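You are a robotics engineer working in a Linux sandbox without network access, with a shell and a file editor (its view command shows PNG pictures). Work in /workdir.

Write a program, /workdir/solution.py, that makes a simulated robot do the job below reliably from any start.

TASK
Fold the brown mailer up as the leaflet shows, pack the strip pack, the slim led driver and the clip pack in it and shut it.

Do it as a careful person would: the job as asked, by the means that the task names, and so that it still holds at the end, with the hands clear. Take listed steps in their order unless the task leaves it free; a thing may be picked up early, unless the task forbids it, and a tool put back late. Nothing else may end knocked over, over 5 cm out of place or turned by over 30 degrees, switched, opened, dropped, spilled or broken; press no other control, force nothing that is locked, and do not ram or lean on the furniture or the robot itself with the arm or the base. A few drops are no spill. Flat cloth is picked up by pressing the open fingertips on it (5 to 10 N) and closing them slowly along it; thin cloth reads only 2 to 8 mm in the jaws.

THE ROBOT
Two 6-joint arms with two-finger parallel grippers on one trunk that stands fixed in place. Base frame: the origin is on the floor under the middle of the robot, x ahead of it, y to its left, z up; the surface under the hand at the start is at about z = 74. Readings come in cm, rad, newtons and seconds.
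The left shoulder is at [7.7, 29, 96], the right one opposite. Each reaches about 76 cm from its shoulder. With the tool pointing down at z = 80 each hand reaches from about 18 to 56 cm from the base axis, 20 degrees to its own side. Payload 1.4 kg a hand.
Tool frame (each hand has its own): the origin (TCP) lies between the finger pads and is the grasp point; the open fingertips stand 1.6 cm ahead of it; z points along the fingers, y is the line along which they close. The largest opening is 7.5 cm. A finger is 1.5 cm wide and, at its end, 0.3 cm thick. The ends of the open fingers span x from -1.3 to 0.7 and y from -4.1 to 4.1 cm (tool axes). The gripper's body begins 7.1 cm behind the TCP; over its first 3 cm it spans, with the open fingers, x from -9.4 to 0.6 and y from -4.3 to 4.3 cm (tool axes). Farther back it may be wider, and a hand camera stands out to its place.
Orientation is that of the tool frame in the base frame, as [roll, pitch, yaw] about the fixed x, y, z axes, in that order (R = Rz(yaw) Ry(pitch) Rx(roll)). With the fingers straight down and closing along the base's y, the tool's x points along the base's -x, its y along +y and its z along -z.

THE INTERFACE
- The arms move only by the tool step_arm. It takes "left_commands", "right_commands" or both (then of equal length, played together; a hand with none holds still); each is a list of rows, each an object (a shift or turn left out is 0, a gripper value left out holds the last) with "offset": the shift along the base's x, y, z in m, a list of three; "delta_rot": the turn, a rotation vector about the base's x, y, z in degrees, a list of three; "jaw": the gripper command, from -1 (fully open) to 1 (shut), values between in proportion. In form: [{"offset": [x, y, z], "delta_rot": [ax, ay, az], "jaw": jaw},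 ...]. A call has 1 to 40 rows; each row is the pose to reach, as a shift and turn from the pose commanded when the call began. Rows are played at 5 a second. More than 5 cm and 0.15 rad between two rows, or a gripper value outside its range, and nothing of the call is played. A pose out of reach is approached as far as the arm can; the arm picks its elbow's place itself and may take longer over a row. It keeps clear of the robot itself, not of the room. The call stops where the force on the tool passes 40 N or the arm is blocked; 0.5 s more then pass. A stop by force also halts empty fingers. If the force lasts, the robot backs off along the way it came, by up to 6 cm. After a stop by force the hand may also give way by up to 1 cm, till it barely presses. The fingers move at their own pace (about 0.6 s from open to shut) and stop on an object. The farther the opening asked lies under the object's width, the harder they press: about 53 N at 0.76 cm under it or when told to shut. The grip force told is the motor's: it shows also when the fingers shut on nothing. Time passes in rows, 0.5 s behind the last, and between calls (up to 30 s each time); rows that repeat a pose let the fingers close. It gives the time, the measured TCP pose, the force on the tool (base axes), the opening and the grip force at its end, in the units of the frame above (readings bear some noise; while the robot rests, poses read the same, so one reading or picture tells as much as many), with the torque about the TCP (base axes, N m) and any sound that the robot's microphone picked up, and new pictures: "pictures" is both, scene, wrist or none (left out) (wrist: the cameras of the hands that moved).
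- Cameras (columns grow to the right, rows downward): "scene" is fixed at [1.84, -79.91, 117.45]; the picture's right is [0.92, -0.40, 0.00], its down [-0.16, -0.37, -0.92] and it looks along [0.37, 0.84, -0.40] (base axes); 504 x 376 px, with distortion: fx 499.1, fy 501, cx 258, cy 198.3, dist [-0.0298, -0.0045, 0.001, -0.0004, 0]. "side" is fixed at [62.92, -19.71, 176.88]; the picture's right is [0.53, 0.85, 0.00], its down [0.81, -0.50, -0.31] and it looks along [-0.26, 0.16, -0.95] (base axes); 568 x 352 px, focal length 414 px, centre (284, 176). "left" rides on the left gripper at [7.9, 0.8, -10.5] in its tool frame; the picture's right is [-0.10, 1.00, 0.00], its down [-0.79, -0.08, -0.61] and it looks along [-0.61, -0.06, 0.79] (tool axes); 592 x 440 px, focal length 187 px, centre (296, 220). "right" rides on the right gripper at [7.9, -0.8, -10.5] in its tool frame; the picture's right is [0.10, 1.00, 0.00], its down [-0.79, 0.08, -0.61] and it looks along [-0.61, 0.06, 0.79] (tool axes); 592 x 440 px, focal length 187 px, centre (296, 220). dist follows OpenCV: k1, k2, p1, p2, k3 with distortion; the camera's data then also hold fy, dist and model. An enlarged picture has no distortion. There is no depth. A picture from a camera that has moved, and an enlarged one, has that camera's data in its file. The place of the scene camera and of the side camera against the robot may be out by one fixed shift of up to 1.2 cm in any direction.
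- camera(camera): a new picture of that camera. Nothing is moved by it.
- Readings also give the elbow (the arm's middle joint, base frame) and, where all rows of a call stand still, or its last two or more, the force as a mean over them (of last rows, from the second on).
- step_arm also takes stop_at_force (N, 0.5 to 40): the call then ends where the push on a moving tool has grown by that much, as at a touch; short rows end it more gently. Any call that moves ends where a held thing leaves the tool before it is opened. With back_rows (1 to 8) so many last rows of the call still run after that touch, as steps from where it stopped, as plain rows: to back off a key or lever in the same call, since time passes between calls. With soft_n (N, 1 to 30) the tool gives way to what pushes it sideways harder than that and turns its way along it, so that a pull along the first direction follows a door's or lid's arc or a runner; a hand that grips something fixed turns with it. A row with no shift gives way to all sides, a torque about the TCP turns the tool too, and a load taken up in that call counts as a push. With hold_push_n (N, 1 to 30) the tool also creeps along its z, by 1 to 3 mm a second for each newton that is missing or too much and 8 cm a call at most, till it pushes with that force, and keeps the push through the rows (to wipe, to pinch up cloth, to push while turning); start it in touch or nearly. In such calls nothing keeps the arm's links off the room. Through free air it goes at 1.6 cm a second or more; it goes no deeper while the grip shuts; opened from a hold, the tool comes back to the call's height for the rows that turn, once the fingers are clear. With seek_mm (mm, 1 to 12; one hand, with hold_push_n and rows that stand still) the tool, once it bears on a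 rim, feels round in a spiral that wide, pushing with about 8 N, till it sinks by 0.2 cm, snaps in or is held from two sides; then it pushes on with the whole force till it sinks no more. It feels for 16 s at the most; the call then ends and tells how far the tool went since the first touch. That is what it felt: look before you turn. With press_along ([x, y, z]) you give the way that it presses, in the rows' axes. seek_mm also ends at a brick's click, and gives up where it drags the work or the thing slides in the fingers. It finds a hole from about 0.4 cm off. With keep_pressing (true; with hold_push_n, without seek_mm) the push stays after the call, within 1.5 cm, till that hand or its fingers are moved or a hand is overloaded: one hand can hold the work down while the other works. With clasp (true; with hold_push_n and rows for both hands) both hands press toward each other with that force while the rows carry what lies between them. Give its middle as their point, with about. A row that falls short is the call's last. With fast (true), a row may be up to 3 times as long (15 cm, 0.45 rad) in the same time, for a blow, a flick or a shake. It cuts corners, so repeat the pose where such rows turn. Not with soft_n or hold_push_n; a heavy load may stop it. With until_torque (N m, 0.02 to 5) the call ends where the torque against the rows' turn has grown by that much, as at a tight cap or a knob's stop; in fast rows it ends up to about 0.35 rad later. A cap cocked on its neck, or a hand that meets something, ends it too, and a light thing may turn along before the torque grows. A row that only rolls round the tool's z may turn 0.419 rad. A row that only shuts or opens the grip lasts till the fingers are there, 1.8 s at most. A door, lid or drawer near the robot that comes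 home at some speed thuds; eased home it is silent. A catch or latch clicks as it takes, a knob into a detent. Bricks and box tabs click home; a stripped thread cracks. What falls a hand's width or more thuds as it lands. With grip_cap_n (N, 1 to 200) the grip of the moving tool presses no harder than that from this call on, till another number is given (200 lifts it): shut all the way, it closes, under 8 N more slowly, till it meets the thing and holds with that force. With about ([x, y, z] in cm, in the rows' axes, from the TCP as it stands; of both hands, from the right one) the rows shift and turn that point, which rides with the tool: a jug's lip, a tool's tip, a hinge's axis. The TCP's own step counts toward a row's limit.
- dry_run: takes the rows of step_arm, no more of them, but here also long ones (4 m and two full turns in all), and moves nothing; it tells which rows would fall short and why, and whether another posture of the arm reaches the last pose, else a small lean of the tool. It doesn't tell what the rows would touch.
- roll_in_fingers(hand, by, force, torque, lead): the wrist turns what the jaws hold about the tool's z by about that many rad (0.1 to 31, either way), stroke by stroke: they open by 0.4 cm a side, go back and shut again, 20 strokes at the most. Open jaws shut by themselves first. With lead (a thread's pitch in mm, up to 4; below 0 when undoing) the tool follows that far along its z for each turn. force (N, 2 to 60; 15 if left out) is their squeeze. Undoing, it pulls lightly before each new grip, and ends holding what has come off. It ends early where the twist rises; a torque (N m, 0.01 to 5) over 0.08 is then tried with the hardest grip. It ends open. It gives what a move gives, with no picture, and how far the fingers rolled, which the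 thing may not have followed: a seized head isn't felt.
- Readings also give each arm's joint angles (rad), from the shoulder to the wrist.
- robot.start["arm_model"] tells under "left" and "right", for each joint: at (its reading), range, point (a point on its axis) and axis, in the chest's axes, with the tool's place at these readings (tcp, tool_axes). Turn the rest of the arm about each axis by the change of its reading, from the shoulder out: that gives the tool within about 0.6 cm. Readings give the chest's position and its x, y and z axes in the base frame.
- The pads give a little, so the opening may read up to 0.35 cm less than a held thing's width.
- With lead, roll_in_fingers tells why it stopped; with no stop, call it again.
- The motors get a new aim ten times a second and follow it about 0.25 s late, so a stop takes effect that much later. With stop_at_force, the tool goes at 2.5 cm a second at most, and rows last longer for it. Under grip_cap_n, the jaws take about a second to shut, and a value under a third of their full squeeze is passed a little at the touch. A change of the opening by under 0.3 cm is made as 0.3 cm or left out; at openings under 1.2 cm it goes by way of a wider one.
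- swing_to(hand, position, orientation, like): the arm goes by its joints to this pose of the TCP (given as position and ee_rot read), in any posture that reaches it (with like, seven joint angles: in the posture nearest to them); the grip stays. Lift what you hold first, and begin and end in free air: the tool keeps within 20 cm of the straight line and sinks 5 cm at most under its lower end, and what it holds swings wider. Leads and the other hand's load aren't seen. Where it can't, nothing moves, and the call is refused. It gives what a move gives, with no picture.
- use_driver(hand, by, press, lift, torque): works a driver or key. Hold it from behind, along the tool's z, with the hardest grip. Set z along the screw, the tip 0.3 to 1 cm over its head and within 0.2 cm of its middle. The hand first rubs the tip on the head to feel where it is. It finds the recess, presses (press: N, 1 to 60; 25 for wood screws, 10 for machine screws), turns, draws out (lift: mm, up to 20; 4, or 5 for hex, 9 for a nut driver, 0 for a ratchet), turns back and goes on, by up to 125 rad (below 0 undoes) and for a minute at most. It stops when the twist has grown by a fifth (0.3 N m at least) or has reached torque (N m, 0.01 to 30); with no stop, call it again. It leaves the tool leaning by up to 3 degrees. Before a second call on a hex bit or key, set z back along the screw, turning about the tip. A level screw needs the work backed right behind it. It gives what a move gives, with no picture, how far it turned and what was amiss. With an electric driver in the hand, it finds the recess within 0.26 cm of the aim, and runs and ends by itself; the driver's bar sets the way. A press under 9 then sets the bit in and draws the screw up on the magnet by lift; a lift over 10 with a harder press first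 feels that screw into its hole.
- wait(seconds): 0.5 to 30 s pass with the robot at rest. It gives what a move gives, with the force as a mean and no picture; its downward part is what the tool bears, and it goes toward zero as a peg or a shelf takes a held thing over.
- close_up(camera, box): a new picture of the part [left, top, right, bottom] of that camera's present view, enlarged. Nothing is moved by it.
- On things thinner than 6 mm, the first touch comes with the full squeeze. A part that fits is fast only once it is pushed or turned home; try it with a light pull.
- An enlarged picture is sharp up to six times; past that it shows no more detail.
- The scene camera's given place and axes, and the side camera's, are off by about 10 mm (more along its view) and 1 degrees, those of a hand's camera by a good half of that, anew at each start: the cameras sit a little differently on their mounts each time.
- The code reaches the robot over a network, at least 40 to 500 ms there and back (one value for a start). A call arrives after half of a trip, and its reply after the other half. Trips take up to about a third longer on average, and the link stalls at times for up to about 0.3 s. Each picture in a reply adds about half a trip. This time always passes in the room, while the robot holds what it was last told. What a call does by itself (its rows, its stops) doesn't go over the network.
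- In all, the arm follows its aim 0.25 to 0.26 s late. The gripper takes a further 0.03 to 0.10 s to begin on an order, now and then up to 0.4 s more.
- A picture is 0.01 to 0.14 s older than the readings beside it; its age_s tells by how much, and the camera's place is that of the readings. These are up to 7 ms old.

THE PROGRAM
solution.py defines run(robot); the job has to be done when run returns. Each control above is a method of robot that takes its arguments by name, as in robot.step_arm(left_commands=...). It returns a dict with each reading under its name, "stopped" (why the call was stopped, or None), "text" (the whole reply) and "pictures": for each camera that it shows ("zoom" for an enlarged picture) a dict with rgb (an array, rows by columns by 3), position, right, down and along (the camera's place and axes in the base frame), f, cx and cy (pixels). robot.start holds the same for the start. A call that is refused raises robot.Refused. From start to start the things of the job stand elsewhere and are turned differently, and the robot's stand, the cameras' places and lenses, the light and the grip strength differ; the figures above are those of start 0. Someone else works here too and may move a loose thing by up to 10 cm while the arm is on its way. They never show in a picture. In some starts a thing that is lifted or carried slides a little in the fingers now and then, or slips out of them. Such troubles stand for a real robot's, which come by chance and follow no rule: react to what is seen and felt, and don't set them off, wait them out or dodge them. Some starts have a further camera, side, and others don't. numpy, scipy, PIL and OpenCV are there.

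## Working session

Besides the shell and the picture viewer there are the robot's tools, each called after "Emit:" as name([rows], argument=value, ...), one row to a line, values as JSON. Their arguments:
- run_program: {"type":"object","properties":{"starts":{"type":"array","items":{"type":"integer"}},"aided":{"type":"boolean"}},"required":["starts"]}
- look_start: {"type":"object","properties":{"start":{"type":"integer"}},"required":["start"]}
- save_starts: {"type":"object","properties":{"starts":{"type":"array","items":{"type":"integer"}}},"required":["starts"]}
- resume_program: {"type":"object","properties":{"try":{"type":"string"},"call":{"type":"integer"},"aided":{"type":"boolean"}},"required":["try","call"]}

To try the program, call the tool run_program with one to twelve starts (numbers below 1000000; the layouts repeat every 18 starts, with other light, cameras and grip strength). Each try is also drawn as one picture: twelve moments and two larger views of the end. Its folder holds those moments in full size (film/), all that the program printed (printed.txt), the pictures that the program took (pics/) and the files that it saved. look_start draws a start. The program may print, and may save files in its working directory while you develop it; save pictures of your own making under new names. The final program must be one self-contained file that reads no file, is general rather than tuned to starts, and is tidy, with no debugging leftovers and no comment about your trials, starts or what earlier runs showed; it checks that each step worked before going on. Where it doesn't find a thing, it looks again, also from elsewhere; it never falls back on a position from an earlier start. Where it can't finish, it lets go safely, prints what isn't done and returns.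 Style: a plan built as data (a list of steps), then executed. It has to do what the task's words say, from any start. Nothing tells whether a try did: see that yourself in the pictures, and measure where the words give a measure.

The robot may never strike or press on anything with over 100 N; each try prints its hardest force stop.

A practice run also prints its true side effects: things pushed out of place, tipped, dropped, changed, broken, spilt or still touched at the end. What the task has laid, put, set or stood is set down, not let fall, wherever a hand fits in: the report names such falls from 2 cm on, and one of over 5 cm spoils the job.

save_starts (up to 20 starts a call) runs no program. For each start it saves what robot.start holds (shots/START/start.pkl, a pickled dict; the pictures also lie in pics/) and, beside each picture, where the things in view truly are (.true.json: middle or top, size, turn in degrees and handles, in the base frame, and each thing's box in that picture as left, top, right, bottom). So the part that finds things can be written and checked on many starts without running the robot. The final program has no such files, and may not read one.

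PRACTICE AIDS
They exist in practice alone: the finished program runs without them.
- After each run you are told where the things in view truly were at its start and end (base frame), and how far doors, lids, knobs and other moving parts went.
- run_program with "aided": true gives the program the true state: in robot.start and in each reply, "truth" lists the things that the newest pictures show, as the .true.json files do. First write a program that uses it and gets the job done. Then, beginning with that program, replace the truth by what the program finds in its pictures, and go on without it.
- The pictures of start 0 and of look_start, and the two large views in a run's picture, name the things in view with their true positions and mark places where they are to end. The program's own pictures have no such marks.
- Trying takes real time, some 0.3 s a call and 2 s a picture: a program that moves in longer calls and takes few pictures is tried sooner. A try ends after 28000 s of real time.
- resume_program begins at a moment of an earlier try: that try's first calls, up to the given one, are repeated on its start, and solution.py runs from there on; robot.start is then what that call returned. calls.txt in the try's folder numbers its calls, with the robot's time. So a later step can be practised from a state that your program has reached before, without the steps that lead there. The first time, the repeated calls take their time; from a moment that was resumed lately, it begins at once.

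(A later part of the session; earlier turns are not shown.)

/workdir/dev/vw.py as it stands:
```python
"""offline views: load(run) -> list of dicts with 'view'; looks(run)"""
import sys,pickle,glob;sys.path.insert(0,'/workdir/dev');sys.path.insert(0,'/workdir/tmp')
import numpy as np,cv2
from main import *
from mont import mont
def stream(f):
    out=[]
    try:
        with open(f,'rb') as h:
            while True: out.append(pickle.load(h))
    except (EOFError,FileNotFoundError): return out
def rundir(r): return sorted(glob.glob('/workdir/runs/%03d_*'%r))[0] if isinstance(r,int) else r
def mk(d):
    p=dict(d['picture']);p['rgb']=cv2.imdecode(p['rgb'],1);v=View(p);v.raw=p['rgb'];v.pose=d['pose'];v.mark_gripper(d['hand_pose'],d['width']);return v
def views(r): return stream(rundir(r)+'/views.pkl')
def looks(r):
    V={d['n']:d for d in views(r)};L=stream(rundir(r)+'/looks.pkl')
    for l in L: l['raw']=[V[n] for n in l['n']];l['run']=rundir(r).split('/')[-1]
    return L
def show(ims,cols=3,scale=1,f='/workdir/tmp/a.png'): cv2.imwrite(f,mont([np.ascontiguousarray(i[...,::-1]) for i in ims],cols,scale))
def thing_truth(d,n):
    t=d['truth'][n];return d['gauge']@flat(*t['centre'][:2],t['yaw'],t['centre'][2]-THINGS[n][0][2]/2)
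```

```bash
cd /workdir && wc -l src/*.py && cat src/d_setup.py
```

```text
  226 src/a_geometry.py
   54 src/b_mailer.py
  321 src/c_vision.py
  169 src/d_job.py
   68 src/d_setup.py
  153 src/e_poses.py
  376 src/f_fold.py
  281 src/g_pack.py
   98 src/h_shut.py
   51 src/i_plan.py
 1797 total
# ---------------------------------------------------------- finding the blank, calibrating

# From the middle of the blank: ahead, outward, up; azimuth and tilt of the fingers; roll.
CALIBRATION_POSES = ((0, 14, 16, 0, 10, 0), (6, 12, 9, -50, 35, 60), (-2, 17, 7, -80, 40, -50),
                     (8, 14, 14, -20, 25, -60), (2, 13, 8, -10, 5, 60), (10, 17, 11, -60, 45, 10),
                     (0, 10, 6, -40, 20, -10))


def look_for_blank(job):
    for x, y in ((34, 14), (42, 22), (30, 26)):
        job.travel({hand: mirrored(hand, tool([x, y, TABLE + 22], -UP, -U)) for hand in SIDE},
                   dict.fromkeys(SIDE, OPEN), step=4, hold=1)
        job.place, score = find_blank([job.view(hand) for hand in SIDE])
        if score > 0.45:
            return
    raise Trouble('the blank was not found')


def solve_errors(job, cameras, fingertips):
    """Fits both arms' errors and the blank's place to the camera poses and fingertips that were seen."""
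    start = job.place

    def misses(state):
        job.place = start @ flat(*state[36:], 0)
        for arm, errors in zip(job.arms.values(), state[:36].reshape(2, 18)):
            arm.set_errors(errors)
        views = []
        for arm, joints, camera, weight in cameras:
            error = inverse(job.place @ camera) @ arm.true_at(joints) @ arm.mount
            views.append(weight @ np.r_[error[:3, 3], rotation_vector(error[:3, :3])])
        return views

    def costs(state):
        terms = [miss / (1 + miss @ miss / 40) ** 0.25 for miss in misses(state)]
        for arm, width, rays in fingertips:
            tips = apply(inverse(arm.mount), np.add(FINGER_CORNER, width / 2 * V) * [[1, -1, 1], [1, 1, 1]])
            terms.append((tips[:, :2] / tips[:, 2:] - rays).ravel() / 0.0015)
        return np.concatenate(terms + [state / np.r_[Arm.SPREAD, Arm.SPREAD, 10, 10, 30]])

    first = np.concatenate([arm.errors for arm in job.arms.values()] + [np.zeros(3)])
    return np.linalg.norm(np.reshape(misses(least_squares(costs, first, max_nfev=8).x), (-1, 6)), axis=1)


def calibrate(job):
    """Views of the flat blank from many postures tell where hands and cameras truly are."""
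    for _ in range(3):
        look_for_blank(job)
        middle = flat(np.clip(job.place[0, 3], 33, 40), job.place[1, 3] / 2, 0)
        cameras, fingertips = [], []
        for u, v, z, azimuth, tilt, roll in CALIBRATION_POSES:
            axes = hinge(np.zeros(3), heading(azimuth - 90), tilt) @ flat(0, 0, roll, 0) @ tool(UP, -UP, -U)
            job.travel({hand: middle @ mirrored(hand, pose([u, v, z], axes[:3, :3])) for hand in SIDE}, step=4, hold=2)
            for hand, arm in job.arms.items():
                view = job.view(hand)
                fit = Fit([view], job.place, job.angles, dict.fromkeys(PANELS, 0.01), 0.001, (1.5, 0.07))
                if fit.matches > 100 and fit.support > 0.6:
                    doubt = np.linalg.inv(fit.information[-6:, -6:]) + np.diag(np.repeat([0.05, 0.003], 3) ** 2)
                    cameras.append((arm, arm.joints(job.read(hand)), inverse(job.place) @ fit.cameras[0],
                                    np.linalg.cholesky(np.linalg.inv(doubt)).T))
                tips = find_fingertips(view, job.true(hand), job.width(hand))
                if tips is not None:
                    fingertips.append((arm, job.width(hand), (tips - view.centre) / view.focus))
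            misses = solve_errors(job, cameras, fingertips)
        if np.sum(misses < 8) >= 12:
            return
    raise Trouble('the views of the blank did not agree')
```

```bash
cd /workdir && cat src/d_job.py && cat tmp/t11.py
```

```text
# ------------------------------------------------------------------------- moving the hands

OPEN = 7.5


class Job:
    """The robot's two hands, and what is known of the mailer and the things to pack."""

    def __init__(self, robot):
        self.robot, self.reading = robot, robot.start
        self.aims = {hand: self.read(hand) for hand in SIDE}
        self.arms = {hand: Arm(hand, inverse(self.read(hand)) @ View(robot.start['pictures'][hand]).pose)
                     for hand in SIDE}
        self.place = flat(35, 0, 0)
        self.angles = dict.fromkeys(PANELS, 0.0)
        self.things, self.packed = {}, set()
        self.first_hand = 'left'
        self.heard = ''

    def call(self, control, **arguments):
        reply = getattr(self.robot, control)(**arguments)
        if 'left_position' in reply:
            self.reading = reply
        self.heard += ' '.join(re.findall('heard: (.*)', reply['text']))
        return reply

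    def read(self, hand):
        axes = Rotation.from_euler('xyz', self.reading[hand + '_ee_rot']).as_matrix()
        return pose(self.reading[hand + '_position'], axes)

    def width(self, hand):
        return self.reading[hand + '_width']

    def to_room(self, hand, frame):
        return self.place @ mirrored(hand, frame)

    def from_room(self, hand, frame):
        return mirrored(hand, inverse(self.place) @ frame)

    def true(self, hand):
        return self.arms[hand].true(self.read(hand))

    def at(self, hand):
        return self.from_room(hand, self.true(hand))

    def aim(self, hand):
        return self.from_room(hand, self.arms[hand].true(self.aims[hand]))

    def margin(self, hand, poses):
        return min(self.arms[hand].margin(self.to_room(hand, frame)) for frame in poses)

    def pushing(self, hand, frame, force, part=FINGER_END):
        """The aim that makes a part of the tool exert a force when the tool is at this pose."""
        mirror = np.array([1, SIDE[hand], 1])
        force = self.place[:3, :3] @ (mirror * force)
        return self.from_room(hand, self.arms[hand].sprung(self.to_room(hand, frame), force, mirror * part))

    def command(self, hand, frame):
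        aim = self.aims[hand]
        return {'offset': ((frame[:3, 3] - aim[:3, 3]) / 100).tolist(),
                'delta_rot': np.degrees(rotation_vector(frame[:3, :3] @ aim[:3, :3].T)).tolist()}

    def play(self, rows, widths, **options):
        """Plays rows of poses as the robot reads them. Tells whether it stopped at a touch."""
        hitches = 0
        while any(rows.values()):
            commands = {}
            for hand, way in rows.items():
                commands[hand + '_commands'] = [self.command(hand, frame) for frame in way[:40]]
                for row, width in zip(commands[hand + '_commands'], widths.get(hand, [])):
                    row['jaw'] = float(np.clip(1 - 2 * width / OPEN, -1, 1))
            reply = self.call('step_arm', **commands, **options)
            stopped = reply['stopped'] or ''
            short = re.search(r'out of reach.*?row (\d+) \((.*?short by ([\d.]+) cm and ([\d.]+) rad)', reply['text'])
            hitches += bool(stopped or short)
            if 'now the measured one' in stopped:
                count = len(next(iter(rows.values())))
                rows = {hand: rows.get(hand, [self.aims[hand]] * count) for hand in SIDE}
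            self.aims.update({hand: self.read(hand) if stopped or short else way[:40][-1]
                              for hand, way in rows.items()})
            if not stopped and not short:
                done = 40
            elif 'as much as was asked' in stopped:
                return True
            elif 'left the tool' in stopped and hitches < 20:
                done = int(re.search(r'row (\d+)', stopped).group(1)) - 1
            elif not stopped and float(short.group(3)) < 2.5 and float(short.group(4)) < 0.12 and hitches < 8:
                done = int(short.group(1))
            else:
                raise Trouble(stopped or short.group(2))
            bridge, _ = self.lay_out({hand: way[done:done + 1] for hand, way in rows.items()}, 4)
            widths = {hand: [*np.repeat(way[done:done + 1], len(bridge[hand])), *way[done + 1:]]
                      for hand, way in widths.items()}
            rows = {hand: bridge[hand] + way[done + 1:] for hand, way in rows.items()}
        return False

    def lay_out(self, ways, step):
        """Rows from the present aims through the ways' poses, and the row at which each is reached."""
        rows, last, marks = {hand: [] for hand in ways}, dict(self.aims), []
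        for goals in zip(*ways.values()):
            count = 1
            for hand, goal in zip(ways, goals):
                axes = [self.arms[hand].between(last[hand], goal, share)[:3, :3] for share in np.linspace(0, 1, 7)]
                turn = 6 * max(np.linalg.norm(rotation_vector(b @ a.T)) for a, b in zip(axes, axes[1:]))
                distance = np.linalg.norm(goal[:3, 3] - last[hand][:3, 3])
                count = max(count, int(np.ceil(max(distance / step, turn / 0.12) - 1e-6)))
            for hand, goal in zip(ways, goals):
                rows[hand] += [self.arms[hand].between(last[hand], goal, (k + 1) / count) for k in range(count)]
                last[hand] = goal
            marks.append(len(rows[hand]) - 1)
        return rows, marks

    def reaches(self, hand, way):
        """Whether the robot would follow a way of true poses in the room."""
        rows = self.lay_out({hand: [self.arms[hand].told(frame) for frame in way]}, 4)[0][hand]
        commands = [self.command(hand, frame) for frame in rows[::-1 - len(rows) // 40][::-1]]
        return 'fall short' not in self.call('dry_run', **{hand + '_commands': commands})['text']

    def travel(self, ways, widths=None, step=2.5, hold=0, **options):
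        """Leads hands through true poses in the room; a width is one for all poses or one for each."""
        ways = {hand: [self.arms[hand].told(frame) for frame in np.reshape(way, (-1, 4, 4))]
                for hand, way in ways.items()}
        rows, marks = self.lay_out(ways, step)
        rows = {hand: way + way[-1:] * hold for hand, way in rows.items()}
        widths = {hand: np.interp(np.arange(len(rows[hand])), marks, np.broadcast_to(width, len(marks)))
                  for hand, width in (widths or {}).items() if width is not None}
        return self.play(rows, widths, **options)

    def move_both(self, ways, widths=None, **options):
        return self.travel({hand: self.to_room(hand, np.array(way)) for hand, way in ways.items()},
                           widths, **options)

    def move(self, hand, way, width=None, **options):
        return self.move_both({hand: way}, {hand: width}, **options)

    def grip(self, hand, frame, low=0.1, high=0.8):
        """Shuts the fingers at a pose, anew if they stop short of a firm grip. Tells whether they hold card."""
        self.move(hand, frame, 0, step=1, hold=2)
        for _ in range(3):
            if self.reading[hand + '_grasp_force'] < 25:
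                self.move(hand, frame, self.width(hand) + 0.35, hold=1)
                self.move(hand, frame, 0, hold=2)
        return low < self.width(hand) < high

    def let_go(self, hand, width=3, back=7):
        here = self.at(hand)
        self.move(hand, here, width, hold=2)
        self.move(hand, backed(here, back), step=3)

    def settle(self, hand, frame):
        """Aims beyond a pose by what the hand lags behind; the aim's height is the pose's."""
        here, aim = self.at(hand), self.aim(hand)
        position = aim[:3, 3] + frame[:3, 3] - here[:3, 3]
        position[2] = frame[2, 3]
        self.move(hand, pose(position, frame[:3, :3] @ here[:3, :3].T @ aim[:3, :3]), step=0.6, hold=1)

    def look(self, doubts=None, shift=1.0):
        """Measures the mailer's place, doubtful by shift, and the angles named: name -> (guesses, doubt)."""
        views = [self.view(hand) for hand in SIDE]
        self.place, self.angles = fit_mailer(views, self.place, self.angles, doubts or {}, shift)

    def view(self, hand):
        picture = self.call('camera', camera=hand)['pictures'][hand]
        view, arm = View(picture), self.arms[hand]
        view.pose = self.true(hand) @ arm.mount
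        view.mark_gripper(self.true(hand), self.width(hand))
        return view


import sys,re,glob; sys.path.insert(0,'/workdir/dev')
from vw import *
for r in sorted(glob.glob('runs/084_*')+glob.glob('runs/090_*')):
    T=open(r+'/log.txt').read()
    if 'foot' not in T: continue
    m=re.search(r'pry_ear:\d+ ([LR])\[\S+ 1[12]\.\d (\S+)\]',T)
    pre=re.findall(r'pry_ear:\d+ ([LR])\[\S+ 1[34]\.\d (-?0\.\d)\] (?:lag\[.*?\] )?F\[\S+ \S+ (\S+)\]',T[:m.start()]) if m else []
    out=r[5:]+' '
    V=[d for d in views(r) if d['title']=='find the blank' and d['n']>3]
    for hand in SIDE:
        mt=re.search(hand+r' foot.*mount \[(.*?)\]',T).group(1)
        tips=[]
        for d in V:
            if d['hand']==hand:
                v=mk(d); t=find_fingertips(v,d['hand_pose'],d['width'])
                if t is not None: tips.append([t[1,0]-t[0,0],t[:,1].mean(),v.focus,d['width']])
        tips=np.array(tips).reshape(-1,4)
        out+='| %s %s n%d sep %.1f±%.1f row %.1f±%.1f f%.0f '%(hand[0],mt.split()[2],len(tips),np.abs(tips[:,0]).mean(),tips[:,0].std(),tips[:,1].mean(),tips[:,1].std(),tips[:,2].mean())
    print(out,'| touch',pre[-1] if pre else '')
```

```bash
cd /workdir && cat src/a_geometry.py src/b_mailer.py
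```

```text
"""Folds a roll-end mailer from its flat blank, packs three things in it and shuts it.

Lengths are in cm and angles in degrees, joint angles and rotation vectors in rad. A pose is a
4 x 4 matrix. The mailer's frame lies on the table under the middle of its floor, with u toward
the lid, v to the left and z up. Poses and forces of the hands are written in that frame as for
the left hand, and are mirrored for the right one.
"""
import re
from contextlib import suppress
from itertools import combinations_with_replacement, compress, islice, product

import cv2
import numpy as np
from scipy.optimize import least_squares
from scipy.spatial.transform import Rotation

TABLE = 74.0
TRUNK = np.array([14, 41, 86])  # the front upper corner of the slab that bears the arms
SIDE = {'left': 1, 'right': -1}
OTHER = {'left': 'right', 'right': 'left'}
U, V, UP = np.eye(3)


class Trouble(Exception):
    """A step did not work."""


# ---------------------------------------------------------------------------------- geometry

def sin(degrees):
    return np.sin(np.radians(degrees))


def cos(degrees):
    return np.cos(np.radians(degrees))


def unit(vector):
    return np.asarray(vector, float) / np.linalg.norm(vector)


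def rotation(vector):
    return cv2.Rodrigues(np.asarray(vector, float))[0]


def rotation_vector(matrix):
    return Rotation.from_matrix(matrix).as_rotvec()


def pose(position=(0, 0, 0), axes=np.eye(3)):
    result = np.eye(4)
    result[:3, :3], result[:3, 3] = axes, position
    return result


def inverse(frame):
    return pose(-frame[:3, :3].T @ frame[:3, 3], frame[:3, :3].T)


def apply(frame, points):
    return np.asarray(points, float) @ frame[:3, :3].T + frame[:3, 3]


def hinge(point, axis, degrees):
    turn = rotation(np.radians(degrees) * np.asarray(axis, float))
    return pose(point - turn @ point, turn)


def twist(six):
    return pose(six[:3], rotation(six[3:6]))


def flat(x, y, yaw, z=TABLE):
    return pose([x, y, z], rotation(np.radians(yaw) * UP))


def yaw_of(frame):
    return np.degrees(np.arctan2(frame[1, 0], frame[0, 0]))


def shifted(frame, shift):
    return pose(frame[:3, 3] + shift, frame[:3, :3])


def backed(frame, distance):
    """The pose that lies back along the fingers."""
    return frame @ pose([0, 0, -distance])


def blend(first, last, share):
    turn = rotation(share * rotation_vector(last[:3, :3] @ first[:3, :3].T))
    return pose(first[:3, 3] + share * (last[:3, 3] - first[:3, 3]), turn @ first[:3, :3])


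def mirrored(hand, frame):
    mirror = np.diag([1, SIDE[hand], 1, 1])
    return mirror @ frame @ mirror


def heading(azimuth):
    return np.array([cos(azimuth), sin(azimuth), 0])


def lean(azimuth, tilt):
    """The direction that is tilted from straight down toward an azimuth."""
    return sin(tilt) * heading(azimuth) - cos(tilt) * UP


FINGER_END = (0.08, 0, 1.6)
TCP = (0, 0, 0)
# The outer corners of a hand's camera, of its fingers' rail and of its wrist.
HULL = np.array([(x, sign * y, z) for sign in (-1, 1) for x, y, z in (
    (9.6, 2, -13.3), (9.6, 2, -10.6), (-9.4, 4.4, -6.4), (0.6, 4.4, -6.4), (-8, 4, -19), (-0.8, 4, -19))])


def hand_gap(frame, width, points):
    """The least distance between a hand that is opened so wide and the points."""
    points = apply(inverse(frame), points)
    points[:, 1] = np.abs(points[:, 1])
    blocks = [((-9.4, 0, -20), (0.6, 4.4, -6.4)), ((0, 0, -13.3), (9.6, 2, -10.6))]
    blocks += [((x, width / 2, back), (0.6, width / 2 + thick, front)) for x, thick, back, front in (
        (-1.2, 0.4, 0.6, 1.6), (-2.7, 0.65, -1, 0.6), (-5.2, 1.8, -3.6, -1), (-9.4, 2.5, -6.4, -3.6))]
    return min(np.linalg.norm(points - np.clip(points, *block), axis=1).min(initial=9) for block in blocks)


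def tool(point, along, camera_side, part=FINGER_END):
    """The tool pose that has the given part of the tool at the point."""
    z = unit(along)
    x = unit(camera_side - (camera_side @ z) * z)
    axes = np.stack([x, np.cross(z, x), z], 1)
    return pose(point - axes @ part, axes)


# -------------------------------------------------------------------------------------- arms

class Arm:
    """An arm's kinematics, with the errors that set its true poses apart from its readings."""

    LOW = np.array([-2.583, -1.535, 0.035, -1.535, 0.035, -2.059])
    HIGH = np.array([3.019, 2.059, 3.054, 1.535, 3.106, 2.059])
    SQUARE = np.array([0, 0, np.pi / 2, 0, np.pi / 2, 0])
    STIFFNESS = np.array([33000, 34000, 32000, 1500, 1400, 1050])  # N cm per rad
    # Spread of the errors: the arm's foot (6), its joints (6), its camera's mount (6).
    SPREAD = np.r_[1.5, 1, 0.6, [0.012] * 3, [0.015] * 3, [0.06] * 3, 0.6, 0.6, 0.9, [0.012] * 3]

    def __init__(self, hand, mount):
        self.sign = sign = SIDE[hand]
        self.points = np.array([[x, 30 * sign, z] for x, z in (
            (6, 92), (8, 96), (8, 122.4), (32.5, 128.4), (39.9, 128.4), (43.43, 128.4))])
        self.axes = np.array([-sign * UP, V, V, V, sign * UP, -sign * U])
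        self.stretched = tool([56.53, 30 * sign, 124], U, -UP, TCP)
        self.given_mount = mount
        self.set_errors(np.zeros(18))

    def set_errors(self, errors):
        self.errors = errors
        self.foot = pose(self.points[0]) @ twist(errors[:6]) @ pose(-self.points[0])
        self.mount = self.given_mount @ twist(errors[12:])

    def chain(self, joints):
        """The tool pose, and each joint's point and axis."""
        frame, points, axes = np.eye(4), [], []
        for point, axis, turn in zip(self.points, self.axes, joints - self.SQUARE):
            points.append(apply(frame, point))
            axes.append(frame[:3, :3] @ axis)
            frame = frame @ hinge(point, axis, np.degrees(turn))
        return frame @ self.stretched, np.array(points), np.array(axes)

    def joints(self, frame):
        """The joint angles for a tool pose, whatever their range."""
        x, z = frame[:3, 0], frame[:3, 2]
        wrist = frame[:3, 3] - 16.63 * z - 4.4 * x - [6, 30 * self.sign, 96]
        azimuth = np.arctan2(wrist[1], wrist[0])
        out = heading(np.degrees(azimuth))
        yaw = np.arcsin(np.clip(z @ np.cross(UP, out), -1, 1))
        pitch = (np.arctan2(-z[2], z @ out) + 1.5) % (2 * np.pi) - 1.5
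        reach, height = wrist @ out - 2 - 7.4 * np.cos(pitch), wrist[2] + 7.4 * np.sin(pitch)
        upper, fore, span = 26.4, np.hypot(24.5, 6), np.hypot(reach, height)
        if not 3 < span < upper + fore:
            raise Trouble('a place is out of reach')
        shoulder = np.arctan2(reach, height) - np.arccos(
            (upper ** 2 + span ** 2 - fore ** 2) / (2 * upper * span))
        elbow = np.pi + np.arctan2(6, 24.5) - np.arccos(
            (upper ** 2 + fore ** 2 - span ** 2) / (2 * upper * fore))
        unrolled = -np.sin(pitch) * out - np.cos(pitch) * UP
        roll = np.arctan2(np.cross(unrolled, x) @ z, unrolled @ x)
        return np.array([-self.sign * azimuth, shoulder, elbow, pitch - shoulder - elbow + np.pi / 2,
                         np.pi / 2 + self.sign * yaw, -self.sign * roll])

    def true_at(self, joints):
        return self.foot @ self.chain(joints + self.errors[6:12])[0]

    def true(self, read):
        return self.true_at(self.joints(read))

    def joints_for(self, true):
        return self.joints(inverse(self.foot) @ true) - self.errors[6:12]

    def told(self, true):
        return self.chain(self.joints_for(true))[0]

    def margin(self, true):
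        """How far a pose keeps the joints from their ends and the hand from the trunk; below 0 it is out of reach."""
        try:
            joints = self.joints_for(true)
        except Trouble:
            return -1.0
        off_trunk = np.linalg.norm(np.maximum(np.abs(apply(self.chain(joints)[0], HULL)) - TRUNK, 0), axis=1).min()
        return min(*(joints - self.LOW), *(self.HIGH - joints), (off_trunk - 1.5) / 10)

    def sprung(self, frame, force, part):
        """The aim at which the soft joints make a part of the tool exert a force at this pose."""
        joints = self.joints(frame)
        _, points, axes = self.chain(joints)
        torques = np.cross(axes, apply(frame, part) - points) @ force
        return self.chain(joints + torques / self.STIFFNESS)[0]

    def between(self, first, last, share):
        """A pose on the straight way; wide turns follow the joints so as to stay in their range."""
        result = blend(first, last, share)
        if np.linalg.norm(rotation_vector(last[:3, :3] @ first[:3, :3].T)) > 0.5:
            joints = (1 - share) * self.joints(first) + share * self.joints(last)
            result[:3, :3] = self.chain(joints)[0][:3, :3]
        return result


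# ------------------------------------------------------------------------------- the mailer

CARD = 0.27  # thickness
BASE_U, BASE_V = 5.9, 9.84  # creases around the floor
EAR_V, WING_V = 9.49, 8.7
LID_U, TUCK_U = 12.66, 24.15
TOP_V, INNER_V = 16.53, 17.21


def cut_blank():
    """For each panel: its parent, a point and the axis of its crease, and its outline when flat."""
    def symmetric(half):
        return half + [(u, -v) for u, v in half[::-1]]

    ear = [(6.3, EAR_V), (6.3, 14.7), (6.65, 15.05), (10.9, 15.05), (12.25, 12.6), (12.45, EAR_V)]
    panels = {
        'base': (None, BASE_U * U, V, symmetric([(BASE_U, BASE_V), (-BASE_U, BASE_V)])),
        'front': ('base', -BASE_U * U, V, symmetric(
            [(-11.6, 0.01), (-11.73, 0.5), (-12.1, 0.9), (-12.65, 1.05), (-12.65, 9.6), (-BASE_U, 9.6)])),
        'back': ('base', BASE_U * U, -V, symmetric([(12.7, 9.6), (BASE_U, 9.6)])),
        'lid': ('back', LID_U * U, -V, symmetric([(24.2, 8.8), (LID_U, 8.8)])),
        'tuck': ('lid', TUCK_U * U, -V, symmetric(
            [(30.3, 6.1), (30.13, 6.95), (29.65, 7.65), (28.95, 8.13), (28.1, 8.3), (TUCK_U, 8.3)])),
    }
    for hand, sign in SIDE.items():
        for name, parent, crease, outline in (
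                ('front ear', 'front', EAR_V, [(-u, v) for u, v in ear]),
                ('back ear', 'back', EAR_V, ear),
                ('wing', 'lid', WING_V, [(13.05, WING_V), (13.15, 9.7), (13.55, 10.7), (14.2, 11.65),
                                         (15.15, 12.65), (16.4, 13.6), (17.9, 14.55), (21.55, 14.55),
                                         (23.55, WING_V)]),
                ('outer', 'base', BASE_V, [(6.08, BASE_V), (6.08, 16.62), (-6.08, 16.62), (-6.08, BASE_V)]),
                ('top', hand + ' outer', TOP_V, [(5.68, TOP_V), (5.66, INNER_V), (-5.66, INNER_V), (-5.68, TOP_V)]),
                ('inner', hand + ' top', INNER_V, [(5.66, INNER_V), (5.33, 23.83), (-5.33, 23.83), (-5.66, INNER_V)])):
            panels[f'{hand} {name}'] = (parent, sign * crease * V, sign * U, [(u, sign * v) for u, v in outline])
    return {name: (*rest, np.array(outline)) for name, (*rest, outline) in panels.items()}


PANELS = cut_blank()


def panel(name, angles):
    """The pose of a panel's middle plane. The angle 'base' tips the floor up about the back crease."""
    if name is None:
        return pose(CARD / 2 * UP)
    parent, point, axis, _ = PANELS[name]
    return panel(parent, angles) @ hinge(point, axis, angles.get(name, 0))


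def crease_force(angle, length, lever):
    """The force that bends a crease further."""
    return 0.047 * length * (0.42 * angle + 27) / lever
```

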